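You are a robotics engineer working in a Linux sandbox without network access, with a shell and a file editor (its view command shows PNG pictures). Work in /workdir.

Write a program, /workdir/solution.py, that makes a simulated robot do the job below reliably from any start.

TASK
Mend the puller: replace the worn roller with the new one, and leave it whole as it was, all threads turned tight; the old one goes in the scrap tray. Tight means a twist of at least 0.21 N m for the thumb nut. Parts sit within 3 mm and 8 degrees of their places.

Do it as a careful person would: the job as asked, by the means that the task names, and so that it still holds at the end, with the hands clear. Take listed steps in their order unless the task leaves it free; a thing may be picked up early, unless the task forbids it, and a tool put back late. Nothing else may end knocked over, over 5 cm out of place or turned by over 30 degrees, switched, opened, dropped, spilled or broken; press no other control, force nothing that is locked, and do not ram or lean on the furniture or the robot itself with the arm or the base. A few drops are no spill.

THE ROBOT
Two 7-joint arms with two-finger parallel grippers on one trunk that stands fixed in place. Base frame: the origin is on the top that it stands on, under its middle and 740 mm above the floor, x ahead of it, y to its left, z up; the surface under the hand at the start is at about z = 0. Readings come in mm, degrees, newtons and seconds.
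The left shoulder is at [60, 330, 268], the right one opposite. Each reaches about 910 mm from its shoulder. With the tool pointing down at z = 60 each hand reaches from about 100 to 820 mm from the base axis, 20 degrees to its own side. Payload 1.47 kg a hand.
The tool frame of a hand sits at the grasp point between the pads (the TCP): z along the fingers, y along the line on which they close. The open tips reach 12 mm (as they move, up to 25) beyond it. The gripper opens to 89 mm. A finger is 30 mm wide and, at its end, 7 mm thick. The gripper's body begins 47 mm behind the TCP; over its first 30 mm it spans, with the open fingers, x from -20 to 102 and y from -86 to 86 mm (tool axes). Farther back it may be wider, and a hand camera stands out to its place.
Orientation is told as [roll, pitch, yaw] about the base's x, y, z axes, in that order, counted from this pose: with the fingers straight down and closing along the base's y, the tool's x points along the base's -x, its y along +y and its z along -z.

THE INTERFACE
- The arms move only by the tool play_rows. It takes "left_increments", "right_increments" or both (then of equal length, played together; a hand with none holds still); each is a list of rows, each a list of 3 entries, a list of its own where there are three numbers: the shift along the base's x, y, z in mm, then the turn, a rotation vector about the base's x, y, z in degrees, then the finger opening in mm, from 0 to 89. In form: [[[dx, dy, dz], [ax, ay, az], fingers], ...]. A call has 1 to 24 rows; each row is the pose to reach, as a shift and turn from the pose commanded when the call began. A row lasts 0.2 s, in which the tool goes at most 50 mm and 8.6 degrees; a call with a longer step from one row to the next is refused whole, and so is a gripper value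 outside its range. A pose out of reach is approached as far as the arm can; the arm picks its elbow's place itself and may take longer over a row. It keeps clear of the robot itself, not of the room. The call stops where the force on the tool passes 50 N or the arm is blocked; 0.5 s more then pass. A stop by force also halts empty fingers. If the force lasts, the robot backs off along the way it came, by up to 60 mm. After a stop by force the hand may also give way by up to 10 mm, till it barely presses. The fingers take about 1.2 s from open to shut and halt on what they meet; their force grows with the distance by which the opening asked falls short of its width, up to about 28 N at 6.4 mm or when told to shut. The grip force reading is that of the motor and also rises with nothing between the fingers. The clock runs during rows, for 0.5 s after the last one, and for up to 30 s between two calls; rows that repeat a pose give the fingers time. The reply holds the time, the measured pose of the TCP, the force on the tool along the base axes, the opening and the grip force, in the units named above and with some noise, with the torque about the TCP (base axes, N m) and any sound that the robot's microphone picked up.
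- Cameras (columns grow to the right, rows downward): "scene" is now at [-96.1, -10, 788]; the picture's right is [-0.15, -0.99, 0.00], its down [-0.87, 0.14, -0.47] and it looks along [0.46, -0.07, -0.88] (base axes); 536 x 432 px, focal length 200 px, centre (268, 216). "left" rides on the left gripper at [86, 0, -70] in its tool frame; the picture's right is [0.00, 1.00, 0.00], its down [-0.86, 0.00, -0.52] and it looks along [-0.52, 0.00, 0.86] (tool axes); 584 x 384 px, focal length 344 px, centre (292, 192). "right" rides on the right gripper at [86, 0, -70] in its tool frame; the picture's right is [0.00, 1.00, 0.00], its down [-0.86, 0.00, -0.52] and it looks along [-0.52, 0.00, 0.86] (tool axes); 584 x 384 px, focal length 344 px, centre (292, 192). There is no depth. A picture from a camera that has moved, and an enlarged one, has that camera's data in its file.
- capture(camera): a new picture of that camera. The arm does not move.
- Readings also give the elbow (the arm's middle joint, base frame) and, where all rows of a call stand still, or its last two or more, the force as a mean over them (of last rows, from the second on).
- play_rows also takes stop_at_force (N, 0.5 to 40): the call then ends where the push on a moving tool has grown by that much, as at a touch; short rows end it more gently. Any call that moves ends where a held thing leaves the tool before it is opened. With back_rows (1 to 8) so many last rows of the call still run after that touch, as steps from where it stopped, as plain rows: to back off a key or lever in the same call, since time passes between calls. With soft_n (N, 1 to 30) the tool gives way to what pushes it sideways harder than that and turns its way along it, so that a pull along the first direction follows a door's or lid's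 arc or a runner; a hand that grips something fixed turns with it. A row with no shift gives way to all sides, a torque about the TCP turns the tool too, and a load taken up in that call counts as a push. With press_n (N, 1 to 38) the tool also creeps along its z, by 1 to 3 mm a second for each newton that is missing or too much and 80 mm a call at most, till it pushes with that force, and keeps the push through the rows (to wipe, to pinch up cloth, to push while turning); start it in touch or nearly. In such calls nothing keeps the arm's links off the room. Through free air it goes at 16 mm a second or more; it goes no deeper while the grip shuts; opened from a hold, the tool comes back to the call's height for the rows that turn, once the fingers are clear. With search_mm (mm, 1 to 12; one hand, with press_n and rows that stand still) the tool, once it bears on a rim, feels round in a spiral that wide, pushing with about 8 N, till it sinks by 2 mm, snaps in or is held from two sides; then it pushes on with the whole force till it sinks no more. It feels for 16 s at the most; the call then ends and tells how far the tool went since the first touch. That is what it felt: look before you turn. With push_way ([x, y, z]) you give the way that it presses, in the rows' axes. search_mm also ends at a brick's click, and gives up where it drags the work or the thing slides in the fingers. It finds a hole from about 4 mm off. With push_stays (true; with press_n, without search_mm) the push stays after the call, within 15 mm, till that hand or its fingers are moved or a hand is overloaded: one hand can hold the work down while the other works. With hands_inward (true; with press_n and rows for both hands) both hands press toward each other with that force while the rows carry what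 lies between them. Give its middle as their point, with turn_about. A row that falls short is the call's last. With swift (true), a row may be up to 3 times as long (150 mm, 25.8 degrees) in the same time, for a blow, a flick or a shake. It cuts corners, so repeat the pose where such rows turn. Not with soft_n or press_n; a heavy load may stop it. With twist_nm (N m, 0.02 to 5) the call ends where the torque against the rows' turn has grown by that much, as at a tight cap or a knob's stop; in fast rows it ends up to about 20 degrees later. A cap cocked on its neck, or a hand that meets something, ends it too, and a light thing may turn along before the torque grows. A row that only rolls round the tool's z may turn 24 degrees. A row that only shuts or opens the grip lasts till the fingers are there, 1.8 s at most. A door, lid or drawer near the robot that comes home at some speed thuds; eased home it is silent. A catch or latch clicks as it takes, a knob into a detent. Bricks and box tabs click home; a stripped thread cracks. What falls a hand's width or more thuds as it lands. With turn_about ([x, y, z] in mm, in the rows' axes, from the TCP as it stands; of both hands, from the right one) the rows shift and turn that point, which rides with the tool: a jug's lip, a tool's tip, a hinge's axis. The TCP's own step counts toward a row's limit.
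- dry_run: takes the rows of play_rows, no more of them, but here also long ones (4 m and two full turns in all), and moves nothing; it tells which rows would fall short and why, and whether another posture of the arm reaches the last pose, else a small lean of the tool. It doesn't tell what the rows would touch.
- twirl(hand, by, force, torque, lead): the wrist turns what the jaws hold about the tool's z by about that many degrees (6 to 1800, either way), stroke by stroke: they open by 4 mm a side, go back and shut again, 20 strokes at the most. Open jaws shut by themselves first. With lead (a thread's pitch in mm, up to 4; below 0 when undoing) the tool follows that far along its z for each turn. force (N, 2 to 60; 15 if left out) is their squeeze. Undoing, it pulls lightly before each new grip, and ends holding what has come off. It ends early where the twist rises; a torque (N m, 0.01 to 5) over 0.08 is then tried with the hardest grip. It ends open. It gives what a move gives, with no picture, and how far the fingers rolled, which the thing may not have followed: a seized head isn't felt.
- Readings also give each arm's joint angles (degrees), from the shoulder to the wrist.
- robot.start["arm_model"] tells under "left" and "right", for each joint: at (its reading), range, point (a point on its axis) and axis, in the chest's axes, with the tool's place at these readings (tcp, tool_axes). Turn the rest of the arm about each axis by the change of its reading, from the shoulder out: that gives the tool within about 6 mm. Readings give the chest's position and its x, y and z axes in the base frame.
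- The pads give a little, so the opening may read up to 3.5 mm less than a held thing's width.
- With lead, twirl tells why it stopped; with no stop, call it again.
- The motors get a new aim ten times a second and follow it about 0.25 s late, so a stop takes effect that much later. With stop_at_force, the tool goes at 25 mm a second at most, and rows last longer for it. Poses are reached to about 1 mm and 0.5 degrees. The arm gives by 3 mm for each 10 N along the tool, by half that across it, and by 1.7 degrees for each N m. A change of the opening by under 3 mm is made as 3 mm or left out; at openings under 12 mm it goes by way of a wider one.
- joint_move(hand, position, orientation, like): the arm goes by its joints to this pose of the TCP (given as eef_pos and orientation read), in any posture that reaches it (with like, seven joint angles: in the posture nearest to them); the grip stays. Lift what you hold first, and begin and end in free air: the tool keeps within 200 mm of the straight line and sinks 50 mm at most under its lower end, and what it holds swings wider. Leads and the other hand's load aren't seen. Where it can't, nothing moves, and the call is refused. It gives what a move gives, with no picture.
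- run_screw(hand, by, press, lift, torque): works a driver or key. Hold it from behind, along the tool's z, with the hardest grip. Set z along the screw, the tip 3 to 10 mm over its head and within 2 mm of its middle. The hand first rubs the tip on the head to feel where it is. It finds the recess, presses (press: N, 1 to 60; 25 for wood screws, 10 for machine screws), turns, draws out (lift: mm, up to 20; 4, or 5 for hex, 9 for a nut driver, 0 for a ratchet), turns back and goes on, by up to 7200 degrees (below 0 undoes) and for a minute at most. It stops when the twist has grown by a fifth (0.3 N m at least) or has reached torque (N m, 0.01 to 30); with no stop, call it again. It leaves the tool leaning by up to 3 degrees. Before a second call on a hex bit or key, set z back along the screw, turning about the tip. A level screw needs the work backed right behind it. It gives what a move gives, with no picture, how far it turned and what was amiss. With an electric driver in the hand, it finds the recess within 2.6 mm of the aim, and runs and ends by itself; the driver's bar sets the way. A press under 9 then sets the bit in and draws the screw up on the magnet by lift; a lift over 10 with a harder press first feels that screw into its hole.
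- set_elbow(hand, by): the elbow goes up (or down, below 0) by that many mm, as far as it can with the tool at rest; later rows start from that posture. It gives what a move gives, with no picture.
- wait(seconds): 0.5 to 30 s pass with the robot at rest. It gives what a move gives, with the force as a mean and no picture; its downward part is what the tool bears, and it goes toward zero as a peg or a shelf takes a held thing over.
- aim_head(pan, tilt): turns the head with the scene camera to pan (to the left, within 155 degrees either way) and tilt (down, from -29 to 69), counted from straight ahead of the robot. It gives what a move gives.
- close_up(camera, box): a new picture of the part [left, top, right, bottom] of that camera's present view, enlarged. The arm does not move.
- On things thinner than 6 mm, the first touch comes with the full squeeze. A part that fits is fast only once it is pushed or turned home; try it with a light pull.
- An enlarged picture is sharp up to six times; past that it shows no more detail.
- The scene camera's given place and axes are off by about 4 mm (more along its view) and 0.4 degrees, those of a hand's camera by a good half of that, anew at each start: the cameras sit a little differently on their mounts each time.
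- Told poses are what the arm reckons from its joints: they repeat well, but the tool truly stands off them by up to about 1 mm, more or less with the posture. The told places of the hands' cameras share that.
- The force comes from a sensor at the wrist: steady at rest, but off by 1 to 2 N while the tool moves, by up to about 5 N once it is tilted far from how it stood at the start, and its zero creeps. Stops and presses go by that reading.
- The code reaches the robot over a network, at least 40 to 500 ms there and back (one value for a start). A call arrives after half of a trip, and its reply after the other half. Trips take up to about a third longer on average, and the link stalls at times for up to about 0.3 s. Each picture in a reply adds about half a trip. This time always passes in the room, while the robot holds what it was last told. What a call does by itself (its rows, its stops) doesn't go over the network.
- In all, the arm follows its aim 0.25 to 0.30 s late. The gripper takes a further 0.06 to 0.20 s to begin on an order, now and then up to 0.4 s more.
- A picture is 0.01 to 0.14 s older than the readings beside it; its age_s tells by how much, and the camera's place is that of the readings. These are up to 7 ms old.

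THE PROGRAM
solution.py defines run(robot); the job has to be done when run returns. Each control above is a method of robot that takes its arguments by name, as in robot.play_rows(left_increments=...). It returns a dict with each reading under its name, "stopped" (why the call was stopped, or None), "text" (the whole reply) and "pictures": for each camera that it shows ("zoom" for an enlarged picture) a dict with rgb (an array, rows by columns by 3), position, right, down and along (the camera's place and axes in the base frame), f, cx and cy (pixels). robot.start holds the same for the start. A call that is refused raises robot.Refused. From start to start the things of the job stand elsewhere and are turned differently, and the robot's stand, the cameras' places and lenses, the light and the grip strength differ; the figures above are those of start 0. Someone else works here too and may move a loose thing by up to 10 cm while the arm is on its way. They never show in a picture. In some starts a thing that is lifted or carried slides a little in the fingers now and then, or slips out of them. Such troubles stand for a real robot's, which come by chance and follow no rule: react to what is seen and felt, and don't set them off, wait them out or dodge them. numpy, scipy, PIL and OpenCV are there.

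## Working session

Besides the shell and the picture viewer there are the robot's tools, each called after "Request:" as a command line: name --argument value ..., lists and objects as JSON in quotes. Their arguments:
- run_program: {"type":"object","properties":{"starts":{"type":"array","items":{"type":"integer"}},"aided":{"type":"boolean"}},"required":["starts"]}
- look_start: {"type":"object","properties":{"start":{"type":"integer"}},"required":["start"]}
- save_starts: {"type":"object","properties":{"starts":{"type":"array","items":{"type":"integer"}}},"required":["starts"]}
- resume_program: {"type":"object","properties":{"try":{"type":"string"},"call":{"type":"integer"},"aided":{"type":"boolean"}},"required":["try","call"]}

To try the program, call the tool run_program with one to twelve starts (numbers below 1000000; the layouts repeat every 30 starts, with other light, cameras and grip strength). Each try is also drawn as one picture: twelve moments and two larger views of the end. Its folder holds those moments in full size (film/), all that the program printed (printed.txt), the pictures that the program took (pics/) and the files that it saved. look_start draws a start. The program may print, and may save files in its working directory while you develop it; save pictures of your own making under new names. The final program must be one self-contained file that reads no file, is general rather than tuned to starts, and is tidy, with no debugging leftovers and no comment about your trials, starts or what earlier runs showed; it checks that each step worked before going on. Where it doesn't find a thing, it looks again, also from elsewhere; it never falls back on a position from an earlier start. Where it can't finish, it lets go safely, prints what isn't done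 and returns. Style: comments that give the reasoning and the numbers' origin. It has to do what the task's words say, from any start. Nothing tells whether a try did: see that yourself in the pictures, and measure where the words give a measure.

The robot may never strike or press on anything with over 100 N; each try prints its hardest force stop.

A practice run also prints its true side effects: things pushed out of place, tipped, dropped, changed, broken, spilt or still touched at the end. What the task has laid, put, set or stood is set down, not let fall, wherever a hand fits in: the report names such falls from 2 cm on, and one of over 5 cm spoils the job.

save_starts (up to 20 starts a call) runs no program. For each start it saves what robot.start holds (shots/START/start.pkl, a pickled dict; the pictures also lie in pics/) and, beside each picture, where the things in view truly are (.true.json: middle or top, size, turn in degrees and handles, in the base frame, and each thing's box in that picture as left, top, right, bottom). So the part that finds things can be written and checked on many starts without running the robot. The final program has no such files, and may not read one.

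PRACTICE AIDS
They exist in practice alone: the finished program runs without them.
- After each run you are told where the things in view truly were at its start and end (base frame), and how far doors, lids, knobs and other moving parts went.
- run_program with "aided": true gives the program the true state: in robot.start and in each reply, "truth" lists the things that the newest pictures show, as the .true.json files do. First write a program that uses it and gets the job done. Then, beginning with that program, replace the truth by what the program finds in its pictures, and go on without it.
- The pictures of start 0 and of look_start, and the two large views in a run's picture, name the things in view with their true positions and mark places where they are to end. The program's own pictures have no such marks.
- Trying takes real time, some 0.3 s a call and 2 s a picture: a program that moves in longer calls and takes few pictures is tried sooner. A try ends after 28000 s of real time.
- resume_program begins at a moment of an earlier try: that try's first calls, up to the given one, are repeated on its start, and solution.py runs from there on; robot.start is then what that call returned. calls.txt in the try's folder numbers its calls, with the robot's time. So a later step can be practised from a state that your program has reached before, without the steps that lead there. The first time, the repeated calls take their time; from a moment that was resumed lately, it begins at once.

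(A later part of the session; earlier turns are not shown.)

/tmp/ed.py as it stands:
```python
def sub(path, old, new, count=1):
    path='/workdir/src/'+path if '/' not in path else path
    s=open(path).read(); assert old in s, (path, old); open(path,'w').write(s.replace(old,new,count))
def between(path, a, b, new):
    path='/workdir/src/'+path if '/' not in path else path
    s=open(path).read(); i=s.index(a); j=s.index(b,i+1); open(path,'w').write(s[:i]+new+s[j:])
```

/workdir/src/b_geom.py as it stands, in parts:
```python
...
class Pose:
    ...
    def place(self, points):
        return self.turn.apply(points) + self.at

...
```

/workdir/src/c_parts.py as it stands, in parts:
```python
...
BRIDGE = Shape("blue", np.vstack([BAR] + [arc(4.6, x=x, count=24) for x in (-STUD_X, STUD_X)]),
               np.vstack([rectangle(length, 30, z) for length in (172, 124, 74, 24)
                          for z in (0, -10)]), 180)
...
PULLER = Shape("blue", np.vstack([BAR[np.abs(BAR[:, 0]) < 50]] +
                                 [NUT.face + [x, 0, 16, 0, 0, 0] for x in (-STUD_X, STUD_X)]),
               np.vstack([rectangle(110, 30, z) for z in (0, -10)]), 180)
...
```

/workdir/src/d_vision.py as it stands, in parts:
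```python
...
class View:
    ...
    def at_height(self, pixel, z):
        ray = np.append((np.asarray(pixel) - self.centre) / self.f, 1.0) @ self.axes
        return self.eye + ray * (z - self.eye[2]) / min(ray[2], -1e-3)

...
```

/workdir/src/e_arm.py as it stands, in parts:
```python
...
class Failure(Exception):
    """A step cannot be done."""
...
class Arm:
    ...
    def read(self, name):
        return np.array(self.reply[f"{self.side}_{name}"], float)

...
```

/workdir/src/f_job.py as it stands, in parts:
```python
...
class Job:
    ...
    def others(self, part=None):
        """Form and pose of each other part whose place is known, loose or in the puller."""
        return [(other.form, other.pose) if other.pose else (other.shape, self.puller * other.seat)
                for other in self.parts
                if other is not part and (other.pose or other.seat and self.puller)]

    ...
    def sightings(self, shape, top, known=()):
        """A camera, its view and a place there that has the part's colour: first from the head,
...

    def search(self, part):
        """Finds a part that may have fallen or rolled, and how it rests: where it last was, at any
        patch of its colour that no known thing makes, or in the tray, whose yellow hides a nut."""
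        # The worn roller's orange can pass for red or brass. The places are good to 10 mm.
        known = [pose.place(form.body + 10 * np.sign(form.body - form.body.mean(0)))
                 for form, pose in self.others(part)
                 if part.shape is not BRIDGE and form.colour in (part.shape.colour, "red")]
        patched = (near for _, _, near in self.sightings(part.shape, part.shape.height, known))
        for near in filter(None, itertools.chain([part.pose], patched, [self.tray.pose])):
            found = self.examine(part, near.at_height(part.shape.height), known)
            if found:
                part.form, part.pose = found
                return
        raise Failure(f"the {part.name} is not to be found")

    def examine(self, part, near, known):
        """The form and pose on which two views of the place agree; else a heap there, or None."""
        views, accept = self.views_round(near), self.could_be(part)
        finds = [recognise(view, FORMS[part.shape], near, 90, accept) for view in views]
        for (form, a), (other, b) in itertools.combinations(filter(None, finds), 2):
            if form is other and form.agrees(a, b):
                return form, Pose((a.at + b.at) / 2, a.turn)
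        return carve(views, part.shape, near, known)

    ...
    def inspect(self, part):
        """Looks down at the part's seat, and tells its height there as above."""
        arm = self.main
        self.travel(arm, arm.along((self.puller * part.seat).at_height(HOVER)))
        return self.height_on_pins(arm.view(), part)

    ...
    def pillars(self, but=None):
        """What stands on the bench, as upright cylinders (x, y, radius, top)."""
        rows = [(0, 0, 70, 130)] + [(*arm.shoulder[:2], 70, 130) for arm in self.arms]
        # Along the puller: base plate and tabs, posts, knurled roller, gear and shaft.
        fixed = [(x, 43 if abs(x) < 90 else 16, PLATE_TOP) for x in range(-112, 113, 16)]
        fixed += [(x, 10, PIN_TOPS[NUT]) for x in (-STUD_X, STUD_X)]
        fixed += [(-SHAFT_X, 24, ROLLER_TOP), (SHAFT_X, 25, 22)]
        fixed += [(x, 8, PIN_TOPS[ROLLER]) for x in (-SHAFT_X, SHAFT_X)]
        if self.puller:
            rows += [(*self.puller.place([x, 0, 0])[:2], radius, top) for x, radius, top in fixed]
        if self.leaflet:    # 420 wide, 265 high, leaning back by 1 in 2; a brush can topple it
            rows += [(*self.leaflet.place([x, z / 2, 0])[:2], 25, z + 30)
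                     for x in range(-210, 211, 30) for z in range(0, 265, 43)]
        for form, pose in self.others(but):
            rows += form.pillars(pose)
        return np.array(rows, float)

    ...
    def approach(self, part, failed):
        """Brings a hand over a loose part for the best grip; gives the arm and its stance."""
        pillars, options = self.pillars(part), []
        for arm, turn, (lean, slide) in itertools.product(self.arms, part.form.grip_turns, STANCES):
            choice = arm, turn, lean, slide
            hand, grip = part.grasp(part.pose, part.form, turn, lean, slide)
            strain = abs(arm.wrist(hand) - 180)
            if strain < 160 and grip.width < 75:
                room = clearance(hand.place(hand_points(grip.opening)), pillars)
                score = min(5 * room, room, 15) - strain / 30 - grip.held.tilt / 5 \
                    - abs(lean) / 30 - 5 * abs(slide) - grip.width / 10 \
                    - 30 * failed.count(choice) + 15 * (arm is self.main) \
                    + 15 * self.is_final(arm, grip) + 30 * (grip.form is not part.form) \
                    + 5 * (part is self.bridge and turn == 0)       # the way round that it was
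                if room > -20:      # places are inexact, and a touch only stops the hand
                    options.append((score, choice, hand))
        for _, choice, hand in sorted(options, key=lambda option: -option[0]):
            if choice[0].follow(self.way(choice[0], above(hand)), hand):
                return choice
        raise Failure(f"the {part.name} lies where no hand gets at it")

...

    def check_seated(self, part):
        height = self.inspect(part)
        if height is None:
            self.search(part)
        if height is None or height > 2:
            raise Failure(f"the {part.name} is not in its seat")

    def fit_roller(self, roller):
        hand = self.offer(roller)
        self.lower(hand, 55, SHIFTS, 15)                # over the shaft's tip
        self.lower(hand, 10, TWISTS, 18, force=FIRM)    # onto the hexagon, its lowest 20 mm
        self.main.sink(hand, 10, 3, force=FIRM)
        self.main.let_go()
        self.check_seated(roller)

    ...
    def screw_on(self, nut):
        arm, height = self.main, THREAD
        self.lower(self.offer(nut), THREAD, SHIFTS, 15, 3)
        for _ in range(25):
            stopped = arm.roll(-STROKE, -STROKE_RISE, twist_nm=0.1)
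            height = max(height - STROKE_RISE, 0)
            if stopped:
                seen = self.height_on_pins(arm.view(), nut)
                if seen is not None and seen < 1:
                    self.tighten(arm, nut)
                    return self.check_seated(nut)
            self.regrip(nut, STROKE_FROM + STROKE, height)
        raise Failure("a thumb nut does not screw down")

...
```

Request:
run_program --starts '[34,24,13,11,6,1,2,5,7,9,10,29]' --aided true

```text
start 34: the program ran to its end; ended at 1591 s after 883 calls; force stops 0; side effects: puller nut was dropped, not set down; roller worn was dropped, not set down; roller new was dropped, not set down; picture: runs/028_start34/film.png
truly, at the start (base frame, mm): knurled roller middle [230.0, 87.0, 52.0], turned -90.0 degrees; new roller middle [238.0, 278.0, 30.0], turned 167.0 degrees; bearing bridge middle [230.0, 110.0, 89.0], turned -90.0 degrees; thumb nut middle [230.0, 182.0, 102.0], turned -90.0 degrees; thumb nut middle [230.0, 38.0, 102.0], turned -90.0 degrees; worn roller middle [230.0, 133.0, 52.0], turned -90.0 degrees; scrap tray top [260.0, -160.0, 4.0], turned -94.0 degrees; film puller leaflet middle [546.0, 138.0, 133.0], turned -86.0 degrees; scrap tray middle [260.0, -160.0, 20.0], turned -94.0 degrees
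truly, at the end (base frame, mm): knurled roller middle [230.0, 87.0, 52.0], turned -90.0 degrees; new roller middle [230.0, 133.0, 52.0], turned 151.0 degrees; bearing bridge middle [230.0, 110.0, 89.0], turned -90.0 degrees; thumb nut middle [230.0, 182.0, 102.0], turned 23.0 degrees; thumb nut middle [230.0, 38.0, 102.0], turned 5.0 degrees; worn roller middle [255.0, -156.0, 26.0], turned 176.0 degrees; scrap tray top [260.0, -160.0, 4.0], turned -94.0 degrees
The puller is mended.
t=1591 calls=883

start 24: the program ran to its end; ended at 1509 s after 633 calls; force stops 0; side effects: none; picture: runs/028_start24/film.png
truly, at the start (base frame, mm): knurled roller middle [280.0, -63.0, 52.0], turned -90.0 degrees; new roller middle [234.0, 140.0, 30.0], turned 26.0 degrees; bearing bridge middle [280.0, -40.0, 89.0], turned -90.0 degrees; thumb nut middle [280.0, 32.0, 102.0], turned -90.0 degrees; thumb nut middle [280.0, -112.0, 102.0], turned -90.0 degrees; worn roller middle [280.0, -17.0, 52.0], turned -90.0 degrees; scrap tray top [310.0, -310.0, 4.0], turned -94.0 degrees; film puller leaflet middle [541.0, 11.0, 133.0], turned -86.0 degrees; scrap tray middle [310.0, -310.0, 20.0], turned -94.0 degrees
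truly, at the end (base frame, mm): knurled roller middle [280.0, -63.0, 52.0], turned -90.0 degrees; new roller middle [280.0, -17.0, 52.0], turned 92.0 degrees; bearing bridge middle [279.0, -39.0, 89.0], turned -90.0 degrees; thumb nut middle [280.0, 32.0, 102.0], turned 45.0 degrees; thumb nut middle [280.0, -112.0, 102.0], turned 112.0 degrees; worn roller middle [304.0, -316.0, 34.0], turned -95.0 degrees; scrap tray top [308.0, -317.0, 4.0], turned -95.0 degrees
The puller is mended.
t=1509 calls=633

start 13: the program ran to its end; ended at 2116 s after 1193 calls; force stops 0; side effects: none; picture: runs/028_start13/film.png
truly, at the start (base frame, mm): knurled roller middle [330.0, -63.0, 52.0], turned -90.0 degrees; new roller middle [380.0, 119.0, 30.0], turned 108.0 degrees; bearing bridge middle [330.0, -40.0, 89.0], turned -90.0 degrees; thumb nut middle [330.0, 32.0, 102.0], turned -90.0 degrees; thumb nut middle [330.0, -112.0, 102.0], turned -90.0 degrees; worn roller middle [330.0, -17.0, 52.0], turned -90.0 degrees; scrap tray top [360.0, -310.0, 4.0], turned -94.0 degrees; scrap tray middle [360.0, -310.0, 20.0], turned -94.0 degrees; film puller leaflet middle [620.0, -5.0, 133.0], turned -81.0 degrees
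truly, at the end (base frame, mm): knurled roller middle [330.0, -63.0, 52.0], turned -90.0 degrees; new roller middle [380.0, 119.0, 30.0], turned 108.0 degrees; bearing bridge middle [331.0, -39.0, 89.0], turned -90.0 degrees; thumb nut middle [440.0, -39.0, 8.0], turned -84.0 degrees; thumb nut middle [341.0, -98.0, 26.0], turned 152.0 degrees; worn roller middle [330.0, -17.0, 52.0], turned -90.0 degrees; scrap tray top [360.0, -310.0, 4.0], turned -94.0 degrees; hinge rod middle [249.0, 989.0, 19.0], turned -90.0 degrees; hinge rod middle [283.0, 989.0, 19.0], turned -90.0 degrees; hinge rod middle [317.0, 989.0, 19.0], turned -90.0 degrees; rod rest middle [300.0, 995.0, 10.0], turned -90.0 degrees
Stopped, as the thumb nut cannot be picked up. Not done: take the second nut off; take the bridge off; put the worn roller in the tray; fit the new roller; fit the bridge; screw the first nut tight; screw the second nut tight
t=2116 calls=1193

start 11: the program ran to its end; ended at 808 s after 482 calls; force stops 0; side effects: none; picture: runs/028_start11/film.png
truly, at the start (base frame, mm): knurled roller middle [230.0, 37.0, 52.0], turned -90.0 degrees; new roller middle [276.0, 317.0, 30.0], turned -110.0 degrees; bearing bridge middle [230.0, 60.0, 89.0], turned -90.0 degrees; thumb nut middle [230.0, 132.0, 102.0], turned -90.0 degrees; thumb nut middle [230.0, -12.0, 102.0], turned -90.0 degrees; worn roller middle [230.0, 83.0, 52.0], turned -90.0 degrees; scrap tray top [260.0, -210.0, 4.0], turned -94.0 degrees; film puller leaflet middle [524.0, 141.0, 133.0], turned -80.0 degrees; scrap tray middle [260.0, -210.0, 20.0], turned -94.0 degrees
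truly, at the end (base frame, mm): knurled roller middle [230.0, 37.0, 52.0], turned -90.0 degrees; new roller middle [276.0, 317.0, 30.0], turned -110.0 degrees; bearing bridge middle [230.0, 60.0, 89.0], turned -90.0 degrees; thumb nut middle [139.0, -81.0, 8.0], turned -67.0 degrees; thumb nut middle [205.0, 61.0, 28.0], turned -17.0 degrees; worn roller middle [230.0, 83.0, 52.0], turned -90.0 degrees; scrap tray top [260.0, -210.0, 4.0], turned -94.0 degrees
Stopped, as the thumb nut is not to be found. Not done: take the second nut off; take the bridge off; put the worn roller in the tray; fit the new roller; fit the bridge; screw the first nut tight; screw the second nut tight
t=808 calls=482

start 6: the program ran to its end; ended at 1070 s after 550 calls; force stops 0; side effects: none; picture: runs/028_start6/film.png
truly, at the start (base frame, mm): knurled roller middle [230.0, -13.0, 52.0], turned -90.0 degrees; new roller middle [346.0, 89.0, 30.0], turned -91.0 degrees; bearing bridge middle [230.0, 10.0, 89.0], turned -90.0 degrees; thumb nut middle [230.0, 82.0, 102.0], turned -90.0 degrees; thumb nut middle [230.0, -62.0, 102.0], turned -90.0 degrees; worn roller middle [230.0, 33.0, 52.0], turned -90.0 degrees; scrap tray top [260.0, -260.0, 4.0], turned -94.0 degrees; film puller leaflet middle [555.0, -30.0, 133.0], turned -90.0 degrees; scrap tray middle [260.0, -260.0, 20.0], turned -94.0 degrees
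truly, at the end (base frame, mm): knurled roller middle [230.0, -13.0, 52.0], turned -90.0 degrees; new roller middle [230.0, 32.0, 52.0], turned -29.0 degrees; bearing bridge middle [230.0, 10.0, 89.0], turned -90.0 degrees; thumb nut middle [230.0, 82.0, 102.0], turned -72.0 degrees; thumb nut middle [230.0, -62.0, 102.0], turned -9.0 degrees; worn roller middle [255.0, -257.0, 26.0], turned 176.0 degrees; scrap tray top [260.0, -260.0, 4.0], turned -94.0 degrees
The puller is mended.
t=1070 calls=550

start 1: the program ran to its end; ended at 1366 s after 726 calls; force stops 0; side effects: roller worn was dropped, not set down; picture: runs/028_start1/film.png
truly, at the start (base frame, mm): knurled roller middle [330.0, -13.0, 52.0], turned -90.0 degrees; new roller middle [417.0, 193.0, 30.0], turned -138.0 degrees; bearing bridge middle [330.0, 10.0, 89.0], turned -90.0 degrees; thumb nut middle [330.0, 82.0, 102.0], turned -90.0 degrees; thumb nut middle [330.0, -62.0, 102.0], turned -90.0 degrees; worn roller middle [330.0, 33.0, 52.0], turned -90.0 degrees; scrap tray top [360.0, -260.0, 4.0], turned -94.0 degrees; scrap tray middle [360.0, -260.0, 20.0], turned -94.0 degrees; film puller leaflet middle [617.0, -67.0, 133.0], turned -99.0 degrees
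truly, at the end (base frame, mm): knurled roller middle [330.0, -13.0, 52.0], turned -90.0 degrees; new roller middle [330.0, 33.0, 52.0], turned -89.0 degrees; bearing bridge middle [330.0, 11.0, 89.0], turned -90.0 degrees; thumb nut middle [330.0, 82.0, 102.0], turned -130.0 degrees; thumb nut middle [330.0, -62.0, 102.0], turned -13.0 degrees; worn roller middle [359.0, -253.0, 34.0], turned 86.0 degrees; scrap tray top [360.0, -261.0, 4.0], turned -94.0 degrees
The puller is mended.
t=1366 calls=726

start 2: the program ran to its end; ended at 895 s after 435 calls; force stops 0; side effects: none; picture: runs/028_start2/film.png
truly, at the start (base frame, mm): knurled roller middle [330.0, 87.0, 52.0], turned -90.0 degrees; new roller middle [129.0, 198.0, 30.0], turned 114.0 degrees; bearing bridge middle [330.0, 110.0, 89.0], turned -90.0 degrees; thumb nut middle [330.0, 182.0, 102.0], turned -90.0 degrees; thumb nut middle [330.0, 38.0, 102.0], turned -90.0 degrees; worn roller middle [330.0, 133.0, 52.0], turned -90.0 degrees; scrap tray top [360.0, -160.0, 4.0], turned -94.0 degrees; film puller leaflet middle [574.0, -11.0, 133.0], turned -87.0 degrees; scrap tray middle [360.0, -160.0, 20.0], turned -94.0 degrees
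truly, at the end (base frame, mm): 
The puller is mended.
t=895 calls=435

start 5: the program ran to its end; ended at 545 s after 271 calls; force stops 0; side effects: none; picture: runs/028_start5/film.png
truly, at the start (base frame, mm): knurled roller middle [280.0, -13.0, 52.0], turned -90.0 degrees; new roller middle [147.0, -3.0, 30.0], turned -35.0 degrees; bearing bridge middle [280.0, 10.0, 89.0], turned -90.0 degrees; thumb nut middle [280.0, 82.0, 102.0], turned -90.0 degrees; thumb nut middle [280.0, -62.0, 102.0], turned -90.0 degrees; worn roller middle [280.0, 33.0, 52.0], turned -90.0 degrees; scrap tray top [310.0, -260.0, 4.0], turned -94.0 degrees; scrap tray middle [310.0, -260.0, 20.0], turned -94.0 degrees; film puller leaflet middle [523.0, 17.0, 133.0], turned -81.0 degrees
truly, at the end (base frame, mm): knurled roller middle [280.0, -13.0, 52.0], turned -90.0 degrees; new roller middle [280.0, 33.0, 52.0], turned 29.0 degrees; bearing bridge middle [404.0, 37.0, 5.0], turned -82.0 degrees; thumb nut middle [180.0, 80.0, 8.0], turned -66.0 degrees; thumb nut middle [114.0, -30.0, 8.0], turned 174.0 degrees; worn roller middle [309.0, -258.0, 34.0], turned -93.0 degrees; scrap tray top [310.0, -260.0, 4.0], turned -94.0 degrees
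Stopped, as the bridge lies where no hand gets at it. Not done: fit the bridge; screw the first nut tight; screw the second nut tight
t=544 calls=271

start 7: the program ran to its end; ended at 1179 s after 608 calls; force stops 0; side effects: none; picture: runs/028_start7/film.png
truly, at the start (base frame, mm): knurled roller middle [230.0, 37.0, 52.0], turned -90.0 degrees; new roller middle [119.0, 133.0, 30.0], turned -68.0 degrees; bearing bridge middle [230.0, 60.0, 89.0], turned -90.0 degrees; thumb nut middle [230.0, 132.0, 102.0], turned -90.0 degrees; thumb nut middle [230.0, -12.0, 102.0], turned -90.0 degrees; worn roller middle [230.0, 83.0, 52.0], turned -90.0 degrees; scrap tray top [260.0, -210.0, 4.0], turned -94.0 degrees; film puller leaflet middle [497.0, -73.0, 133.0], turned -80.0 degrees; scrap tray middle [260.0, -210.0, 20.0], turned -94.0 degrees
truly, at the end (base frame, mm): knurled roller middle [230.0, 37.0, 52.0], turned -90.0 degrees; new roller middle [230.0, 82.0, 52.0], turned -89.0 degrees; bearing bridge middle [231.0, 61.0, 89.0], turned -90.0 degrees; thumb nut middle [230.0, 132.0, 102.0], turned 106.0 degrees; thumb nut middle [230.0, -12.0, 102.0], turned -56.0 degrees; worn roller middle [271.0, -228.0, 34.0], turned -95.0 degrees; scrap tray top [270.0, -231.0, 4.0], turned -95.0 degrees
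The puller is mended.
t=1179 calls=608

start 9: the program ran to its end; ended at 1355 s after 671 calls; force stops 0; side effects: none; picture: runs/028_start9/film.png
truly, at the start (base frame, mm): knurled roller middle [280.0, -13.0, 52.0], turned -90.0 degrees; new roller middle [222.0, 196.0, 30.0], turned 32.0 degrees; bearing bridge middle [280.0, 10.0, 89.0], turned -90.0 degrees; thumb nut middle [280.0, 82.0, 102.0], turned -90.0 degrees; thumb nut middle [280.0, -62.0, 102.0], turned -90.0 degrees; worn roller middle [280.0, 33.0, 52.0], turned -90.0 degrees; scrap tray top [310.0, -260.0, 4.0], turned -94.0 degrees; film puller leaflet middle [507.0, 53.0, 133.0], turned -95.0 degrees; scrap tray middle [310.0, -260.0, 20.0], turned -94.0 degrees
truly, at the end (base frame, mm): knurled roller middle [280.0, -13.0, 52.0], turned -90.0 degrees; new roller middle [280.0, 33.0, 52.0], turned -30.0 degrees; bearing bridge middle [280.0, 11.0, 89.0], turned -90.0 degrees; thumb nut middle [280.0, 82.0, 102.0], turned 10.0 degrees; thumb nut middle [280.0, -62.0, 102.0], turned -10.0 degrees; worn roller middle [308.0, -262.0, 34.0], turned -94.0 degrees; scrap tray top [310.0, -260.0, 4.0], turned -94.0 degrees; hinge rod middle [199.0, 1039.0, 19.0], turned -90.0 degrees; hinge rod middle [233.0, 1039.0, 19.0], turned -90.0 degrees; rod rest middle [250.0, 1045.0, 10.0], turned -90.0 degrees
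The puller is mended.
t=1355 calls=671

start 10: the program ran to its end; ended at 1375 s after 714 calls; force stops 0; side effects: roller worn was dropped, not set down; puller bridge was dropped, not set down; picture: runs/028_start10/film.png
truly, at the start (base frame, mm): knurled roller middle [280.0, -113.0, 52.0], turned -90.0 degrees; new roller middle [138.0, 65.0, 30.0], turned 122.0 degrees; bearing bridge middle [280.0, -90.0, 89.0], turned -90.0 degrees; thumb nut middle [280.0, -18.0, 102.0], turned -90.0 degrees; thumb nut middle [280.0, -162.0, 102.0], turned -90.0 degrees; worn roller middle [280.0, -67.0, 52.0], turned -90.0 degrees; scrap tray top [310.0, -360.0, 4.0], turned -94.0 degrees; scrap tray middle [310.0, -360.0, 20.0], turned -94.0 degrees; film puller leaflet middle [545.0, -56.0, 133.0], turned -74.0 degrees
truly, at the end (base frame, mm): knurled roller middle [280.0, -113.0, 52.0], turned -90.0 degrees; new roller middle [280.0, -67.0, 52.0], turned 150.0 degrees; bearing bridge middle [281.0, -90.0, 89.0], turned -90.0 degrees; thumb nut middle [280.0, -18.0, 102.0], turned 6.0 degrees; thumb nut middle [280.0, -162.0, 102.0], turned -23.0 degrees; worn roller middle [307.0, -358.0, 26.0], turned -3.0 degrees; scrap tray top [304.0, -378.0, 4.0], turned -93.0 degrees
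The puller is mended.
t=1375 calls=714

start 29: the program ran to its end; ended at 625 s after 308 calls; force stops 0; side effects: none; picture: runs/028_start29/film.png
truly, at the start (base frame, mm): knurled roller middle [230.0, -13.0, 52.0], turned -90.0 degrees; new roller middle [122.0, 80.0, 30.0], turned 156.0 degrees; bearing bridge middle [230.0, 10.0, 89.0], turned -90.0 degrees; thumb nut middle [230.0, 82.0, 102.0], turned -90.0 degrees; thumb nut middle [230.0, -62.0, 102.0], turned -90.0 degrees; worn roller middle [230.0, 33.0, 52.0], turned -90.0 degrees; scrap tray top [260.0, -260.0, 4.0], turned -94.0 degrees; film puller leaflet middle [509.0, 6.0, 133.0], turned -105.0 degrees; scrap tray middle [260.0, -260.0, 20.0], turned -94.0 degrees
truly, at the end (base frame, mm): knurled roller middle [230.0, -13.0, 52.0], turned -90.0 degrees; new roller middle [230.0, 32.0, 52.0], turned -149.0 degrees; bearing bridge middle [320.0, 161.0, 5.0], turned -82.0 degrees; thumb nut middle [87.0, -93.0, 8.0], turned -123.0 degrees; thumb nut middle [340.0, 21.0, 8.0], turned -88.0 degrees; worn roller middle [259.0, -257.0, 34.0], turned -94.0 degrees; scrap tray top [260.0, -260.0, 4.0], turned -94.0 degrees
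Stopped, as the new roller is not in its seat. Not done: fit the new roller; fit the bridge; screw the first nut tight; screw the second nut tight
t=625 calls=308
```

```bash
cd /workdir; python dev/ev.py 028_start29 | sed -e 's/ | [0-9]* no-take//g' | fold -w 240 | head -12; grep -E "height_on_pins|inspect|fit ROLLER" runs/028_start29/log.txt | awk '$1>225 && $1<262' | cut -c1-130 | head -40
```

```text
35 lift_off | 83 put_down | 85 !! INJECT thumb nut <157.29 -13.43 149.00 y-61.1 t0.0> | 86 !! go Dropped (thumb nut) | 90 {nut 184 113 13 y-67 t54} | 90 search | 98 examine | 111 examine  (Heapbrass <182.26 112.32 31.40 y97.9 t0.0>) | 114 G
 (right 270 -15 0) | 115 no-look | 115 search | 115 examine | 129 examine  (Heapbrass <182.30 112.54 31.65 y105.8 t0.0>) | 131 G (right 240 -15 0) | 140 pick | 140 put_down | 146 lift_off | 193 put_down | 198 lift_off | 204 put_down | 209 l
ift_off | 218 {bridge 320 161 5 y-82 t0} | 218 {nut 87 -93 8 y-123 t0} | 218 {nut 340 21 8 y-88 t0} | 218 {worn 259 -258 157 y-93 t1} | 223 {worn 259 -257 34 y-94 t0} | 225 G (right 180 0 0) | 229 G (right 180 0 0) | 236 pick | 240 {new 230
 33 136 y-149 t0} | 241 lower | 243 lower | 250 {new 230 32 52 y-149 t0} | 250 !! check_seated Failure (the new roller is not in its seat) | 256 lift_off | 266 {new 230 32 134 y-149 t0} | 267 lower | 269 lower | 276 {new 230 32 52 y-148 t0}
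 | 276 !! check_seated Failure (the new roller is not in its seat) | 282 lift_off | 292 {new 230 32 134 y-148 t0} | 293 lower | 295 lower | 302 {new 230 32 52 y-149 t0} | 302 !! check_seated Failure (the new roller is not in its seat)
 226  442.3    fit ROLLER <122.01 78.86 60.00 y38.2 t0.0> q1.00 
 232  454.5    fit ROLLER <122.35 78.89 60.00 y94.8 t0.0> q0.98 
 248  487.7 >> inspect ( new roller)
 250  488.5 << height_on_pins ( view new roller) = 2.14
 250  488.5 << inspect ( new roller) = 2.14
```

```bash
cd /workdir && python dev/ev.py 028_start5 | sed -e 's/ | [0-9]* no-take//g' | fold -w 240 | head; grep -E "find_leaflet|<< find|free_places|set_down" runs/028_start5/log.txt | cut -c1-200 | head; awk '$1>235' runs/028_start5/log.txt | grep -v " fit \|land" | cut -c1-170 | head -30
```

```text
34 lift_off | 82 put_down | 87 lift_off | 138 put_down | 140 !! INJECT thumb nut <180.00 -80.00 149.00 y-97.6 t0.0> | 141 !! go Dropped (thumb nut) | 145 {nut 180 80 8 y-66 t0} | 145 {nut 114 -30 8 y174 t0} | 145 search | 157 examine | 170 
examine  (NUT <113.30 -29.38 16.00 y-2.9 t0.0>) | 170 lift_off | 176 put_down | 181 lift_off | 190 {bridge 300 240 5 y-149 t0} | 190 {worn 309 -258 158 y-93 t0} | 195 {worn 309 -258 34 y-93 t0} | 197 G (right 180 0 0) | 201 G (right 180 0 0
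) | 208 pick | 212 {new 280 33 136 y29 t0} | 213 lower | 215 lower | 222 {new 280 33 52 y29 t0} | 224 G (right 0 0 0) | 227 G (right 0 0 0) | 236 pick | 238 !! INJECT bridge <290.18 60.19 149.03 y-103.7 t0.0> | 239 !! go Dropped (bridge) | 
243 {bridge 404 37 5 y-82 t180} | 243 {puller leaflet 524 17 133 y-81 t0} | 243 search | 251 examine | 265 examine  (BRIDGE <404.22 37.23 10.00 y97.7 t0.0>) | 265 !! approach Failure (the bridge lies where no hand gets at it) | 271 !! appro
ach Failure (the bridge lies where no hand gets at it)
  11   22.4 << find_leaflet (view) = <433.50 9.00 0.00 y-80.5 t0.0>
  15   24.2 << find ( puller PULLER 94.00) = <279.93 16.21 94.00 y90.5 t0.0>
  19   26.9 << find ( scrap tray TRAY 40.00 fn) = <309.51 -251.60 40.00 y86.3 t0.0>
  23   29.2 << find ( new roller ROLLER 60.00 fn) = <146.59 2.55 60.00 y25.7 t0.0>
  84  162.0 >> set_down ( right <180.00 80.00 27.00 y-88.3 t0.0>)
  87  173.3 << set_down ( right <180.00 80.00 27.00 y-88.3 t0.0>) = True
 178  349.7 >> set_down ( right <300.00 240.00 27.00 y-148.8 t0.0>)
 181  360.9 << set_down ( right <300.00 240.00 27.00 y-148.8 t0.0>) = True
 190  381.9 >> set_down ( right <309.39 -257.56 57.00 y-93.6 t0.1>)
 193  394.0 << set_down ( right <309.39 -257.56 57.00 y-93.6 t0.1>) = True
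 236  479.6    play r 1 [0.0, 0.0, 0.0] [0.0, 0.0, 0.0] 0  -> [299.2, 240.0, 27.4] [0.0, -0.3, -149.1] F [-0.1, -0.3, 0.2] M 0.0 w 30.0 j137 [-72, 120, 6] 
 236  479.6 << take ( bridge right 0 0 0) = True
 236  479.6 << pick ( bridge) = right
 236  479.6 << fetch ( bridge) = right
 237  481.9    play r 7 [0.0, -0.0, 122.0] [0.0, 0.0, -0.0] 0  -> [299.5, 240.8, 149.4] [-0.1, -0.1, -149.1] F [0.3, 0.0, -1.4] M 0.0 w 30.0 j137 [-70, 112, 10] 
 238  484.6    play r 10 [-9.5, -180.4, -0.1] [0.0, -0.1, 45.3] 42  -> [289.7, 59.8, 149.0] [-0.1, 0.2, -103.8] F [0.4, 0.0, 0.0] M 0.0 w 42.4 j137 [-39, 92, -43] 
 238  484.6 !! INJECT bridge <290.18 60.19 149.03 y-103.7 t0.0>
 239  486.4    play r 1 [0.0, 0.0, 0.0] [0.0, 0.0, 0.0] 0  -> [289.7, 60.1, 148.9] [0.0, 0.1, -103.8] F [0.1, -0.1, 0.1] M 0.0 w 0.0 j137 [-39, 92, -43] 
 239  486.4 !! go Dropped (bridge)
 239  486.4 !! offer Dropped (bridge)
 239  486.4 !! fit_bridge Dropped (bridge)
 240  488.3    play r 1 [0.0, 0.0, 0.0] [0.0, 0.0, 0.0] 64  -> [289.7, 60.1, 148.9] [0.0, 0.1, -103.8] F [0.4, -0.1, 0.0] M 0.0 w 63.6 j137 [-39, 92, -43] 
 241  489.3    play r 1 [0.0, 0.0, 31.0] [0.0, 0.0, 0.0] 64  -> [290.2, 60.1, 180.1] [0.0, 0.2, -103.8] F [-0.2, 0.1, 0.5] M 0.0 w 63.6 j137 [-35, 86, -42] 
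 241  489.3 >> inspect ( bridge)
 242  490.6    play r 2 [-10.3, -49.8, 0.0] [0.0, -0.0, 13.6] 64  -> [279.4, 9.7, 179.6] [0.2, 0.5, -90.0] F [-0.2, 0.1, -0.1] M 0.0 w 63.6 j137 [-18, 69, -58] 
 243  490.6    capture {'camera': 'right'} bearing bridge [404.0, 37.0, 5.0] y-82.0 t180; film puller leaflet [524.0, 17.0, 133.0] y-81.0 t0
 243  490.6 >> search ( bridge)
 244  492.8    play r 5 [0.0, 0.0, 150.1] [0.0, 0.0, 0.0] 64  -> [280.2, 9.9, 330.5] [-0.1, 0.1, -90.1] F [0.4, 0.1, 0.4] M 0.01 w 63.6 j137 [-15, 56, -56] 
 245  492.8   dry right every row is in reach
 246  498.5    play r 24 [33.0, -501.8, -0.0] [-0.0, 0.1, -112.9] 64  -> [312.2, -491.4, 330.3] [-0.3, 0.0, 157.1] F [0.1, 0.3, -0.1] M 0.0 w 63.6 j137 [-57, 17, -22] 
 247  502.1    play r 10 [-102.2, -251.8, 0.0] [0.0, 0.0, -47.0] 64  -> [210.8, -743.2, 330.0] [-0.3, 0.0, 110.0] F [0.2, 0.0, -0.1] M 0.01 w 63.6 j137 [-76, 6, -1] 
 248  503.2    join r  {'hand': 'right', 'position': [210.48886306329425, -743.4647531457997, 329.99999999999994], 'orientation': [0, 0, 109.99999999999999], 'like': [-70
 249  504.4    aim_head {'pan': 0, 'tilt': 62} 
 250  504.4    capture {'camera': 'scene'} 
 251  504.4    close_up {'camera': 'scene', 'box': [127, 108, 405, 332]} 
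 251  504.4 >> examine ( bridge <404.00 38.23 10.00 y0.0 t0.0> ())
 251  504.4 >> views_round ( <404.00 38.23 10.00 y0.0 t0.0>)
 252  504.4   dry right every row is in reach
 253  511.6    play r 24 [191.7, 513.5, -72.0] [-0.1, 0.2, -2.4] 64  -> [402.5, -230.1, 258.0] [0.1, 0.0, 107.6] F [0.1, -0.1, 0.3] M 0.0 w 63.6 j137 [-48, 51, 60] 
 254  513.7    play r 6 [26.3, 186.7, -18.0] [-0.0, 0.1, -0.6] 64  -> [428.7, -43.9, 239.6] [0.3, 0.2, 107.1] F [-0.1, 0.0, 0.2] M 0.01 w 63.6 j137 [-59, 82, 83] 
```

```bash
cd /workdir && cat > dev/marg.py <<'E'
import re,glob,sys,numpy as np,collections
D=collections.defaultdict(list)
for pat in sys.argv[1:]:
  for d in sorted(glob.glob('/workdir/runs/'+pat)):
    try: L=open(d+'/log.txt').read().split('\n')
    except: continue
    tag=d.split('/')[-1]; ctx=''
    for i,l in enumerate(L):
        m=re.search(r'>> (check_seated|screw_on|lower) ',l)
        if m: ctx=m.group(1)
        m=re.search(r'<< inspect \( (.*)\) = ([-\d.]+)',l)
        if m and 'check_seated' in ' '.join(L[max(0,i-45):i]): D['seated '+m.group(1)].append((float(m.group(2)),tag))
        m=re.search(r'<< height_on_pins \( view thumb nut\) = ([-\d.]+)',l)
        if m and 'torque grew' in ' '.join(L[max(0,i-10):i]): D['nut at torque stop'].append((float(m.group(1)),tag))
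        m=re.search(r'fit PULLER.* q([\d.]+) \[',l)
        if m: D['calib q'].append((float(m.group(1)),tag))
        if '<< in_hand' in l or '<< height_on_pins' in l:
            q=[(float(x.group(2)),x.group(1)) for x in (re.search(r'fit (\w+) .* q([\d.]+)',a) for a in L[max(0,i-(9 if 'in_hand' in l else 7)):i]) if x]
            if q: D[('in_hand q ' if 'in_hand' in l else 'pins q ')+max(q)[1]].append((max(q)[0],tag))
for k,v in sorted(D.items()):
    v.sort(); a=np.array([x for x,_ in v]); print(k,len(a),'med %.2f'%np.median(a),'low',[(x,t[:3]+t[9:]) for x,t in v[:3]],'high',[(x,t[:3]+t[9:]) for x,t in v[-6:]] if 'q' not in k.split() else '')
E
python dev/marg.py '019*' '02*'
```

```text
calib q 48 med 0.95 low [(0.93, '01916'), (0.93, '02532'), (0.94, '0197')] high 
in_hand q BRIDGE 23 med 0.99 low [(0.96, '01916'), (0.96, '01917'), (0.96, '01917')] high 
in_hand q NUT 70 med 0.91 low [(0.12, '0196'), (0.38, '0196'), (0.41, '0196')] high 
in_hand q ROLLER 40 med 0.88 low [(0.19, '0194'), (0.27, '0194'), (0.29, '0194')] high 
in_hand q Shapeblue 28 med 0.98 low [(0.95, '02226'), (0.97, '02519'), (0.98, '02211')] high 
in_hand q Shapebrass 53 med 0.95 low [(0.89, '02211'), (0.91, '02211'), (0.91, '0253')] high 
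in_hand q Shapered 34 med 0.98 low [(0.95, '02226'), (0.97, '02214'), (0.97, '02219')] high 
nut at torque stop 69 med 0.00 low [(-0.49, '0193'), (-0.33, '0194'), (-0.25, '0193')] high [(0.73, '02824'), (0.79, '0207'), (0.95, '02017'), (1.1, '01917'), (4.32, '0207'), (7.45, '0286')]
pins q BRIDGE 18 med 0.94 low [(0.9, '0196'), (0.9, '02017'), (0.9, '02018')] high 
pins q NUT 55 med 0.92 low [(0.83, '02018'), (0.88, '0191'), (0.88, '01917')] high 
pins q ROLLER 16 med 0.92 low [(0.9, '01917'), (0.9, '02016'), (0.91, '0194')] high 
pins q Shapeblue 27 med 0.93 low [(0.89, '02532'), (0.9, '02213'), (0.91, '02214')] high 
pins q Shapebrass 107 med 0.95 low [(0.77, '0281'), (0.84, '02834'), (0.86, '02220')] high 
pins q Shapered 35 med 0.92 low [(0.89, '02528'), (0.9, '02219'), (0.9, '0226')] high 
seated bridge 40 med 0.00 low [(-1.01, '0195'), (-0.58, '0196'), (-0.47, '01916')] high [(0.0, '0289'), (0.05, '02220'), (0.07, '0191'), (0.1, '02213'), (0.18, '02834'), (0.19, '02016')]
seated new roller 47 med 1.49 low [(0.54, '02528'), (0.63, '0193'), (0.67, '02228')] high [(2.01, '0287'), (2.02, '0282'), (2.03, '0287'), (2.06, '02829'), (2.14, '02829'), (2.17, '02829')]
seated thumb nut 66 med 0.08 low [(-0.58, '0193'), (-0.46, '01917'), (-0.28, '0194')] high [(0.49, '02810'), (0.52, '0282'), (0.58, '02526'), (0.7, '0191'), (0.88, '02017'), (1.01, '0282')]
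```

```bash
cd /workdir && python - <<'E'
exec(open('/tmp/ed.py').read())
between('f_job.py','    def check_seated','    def fit_roller','''    def check_seated(self, part):
        """One view gives a height to 2 mm; a part that hangs on its pins is 7 mm high or more."""
        height = self.inspect(part)
        if height is None:
            self.search(part)
        if height is None or height > 4:
            raise Failure(f"the {part.name} is not in its seat")

''')
sub('f_job.py','if seen is not None and seen < 1:','if seen is not None and seen < 2:')
sub('f_job.py','''            rows += [(*self.leaflet.place([x, z / 2, 0])[:2], 25, z + 30)
''','''            rows += [(*self.leaflet.place([x, z / 2, 0])[:2], 25 if z else 12, z + 30)
''')
sub('f_job.py','if room > -20: ','if room > -30: ')
between('f_job.py','    def search(self','    def examine','''    def search(self, part):
        """Finds a part that may have fallen or rolled, and how it rests: where it last was, at any
        patch of its colour that no known thing makes, in the tray, whose yellow hides a nut, or
        in the puller, between the rollers."""
        # The worn roller's orange can pass for red or brass. The places are good to 10 mm.
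        known = [pose.place(form.body + 10 * np.sign(form.body - form.body.mean(0)))
                 for form, pose in self.others(part)
                 if part.shape is not BRIDGE and form.colour in (part.shape.colour, "red")]
        patched = (near for _, _, near in self.sightings(part.shape, part.shape.height, known))
        for near in itertools.chain([part.pose], patched, [self.tray.pose, self.puller]):
            found = near and self.examine(part, near.at_height(part.shape.height),
                                          () if near is self.puller else known)
            if found:
                part.form, part.pose = found
                return
        raise Failure(f"the {part.name} is not to be found")

''')
E
python dev/ev.py 028_start11 | sed -e 's/ | [0-9]* no-take//g' | fold -w 240 | head -5; python dev/ev.py 028_start13 | sed -e 's/ | [0-9]* no-take//g' | fold -w 240 | head -3; for r in 11 13; do grep -E "fit PULLER.*\[|find_leaflet" runs/028_start$r/log.txt | cut -c1-150; done
```

```text
35 lift_off | 83 put_down | 88 lift_off | 134 put_down | 136 !! INJECT thumb nut <158.49 50.32 149.00 y-81.0 t0.0> | 137 !! go Dropped (thumb nut) | 141 {nut 139 -81 8 y-67 t0} | 141 {nut 205 61 28 y-17 t102} | 141 search | 149 examine | 23
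0 examine | 246 !! search Failure (the thumb nut is not to be found) | 256 search | 264 examine | 345 examine | 361 !! search Failure (the thumb nut is not to be found) | 371 search | 379 examine | 460 examine | 476 !! search Failure (the t
humb nut is not to be found)
35 lift_off | 83 put_down | 88 lift_off | 134 put_down | 136 !! INJECT thumb nut <430.30 -118.31 149.00 y-107.7 t0.0> | 137 !! go Dropped (thumb nut) | 141 {nut 440 -39 8 y-84 t0} | 141 {nut 341 -98 26 y152 t90} | 141 search | 149 examine |
 162 examine  (Heapbrass <341.63 -98.52 38.21 y128.6 t0.0>) | 165 G (right 180 0 -1) | 166 no-look | 166 search | 166 examine | 180 examine  (EDGE <337.78 -98.52 30.40 y63.9 t0.0>) | 185 G (right 180 0 -1) | 190 search | 190 examine | 203 e
xamine  (Heapbrass <342.81 -99.81 42.29 y109.6 t0.0>) | 205 G (right 180 0 0) | 211 search | 211 examine | 225 examine  (EDGE <337.81 -98.62 30.40 y63.9 t0.0>) | 230 G (right 270 0 -1) | 236 search | 236 examine | 250 examine  (Heapbrass <3
  12   22.4 << find_leaflet (view) = <429.00 127.50 0.00 y-79.3 t0.0>
  35   49.2    fit PULLER <230.48 60.44 94.00 y89.8 t0.0> q0.95 [-0.57 -0.3  -3.31 -0.   -0.14 -0.13]
  12   22.5 << find_leaflet (view) = <541.50 -19.50 0.00 y-80.6 t0.0>
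  35   48.6    fit PULLER <330.54 -39.81 94.00 y90.1 t0.0> q0.95 [-1.54 -0.43  3.78  0.16  0.05  0.01]
```

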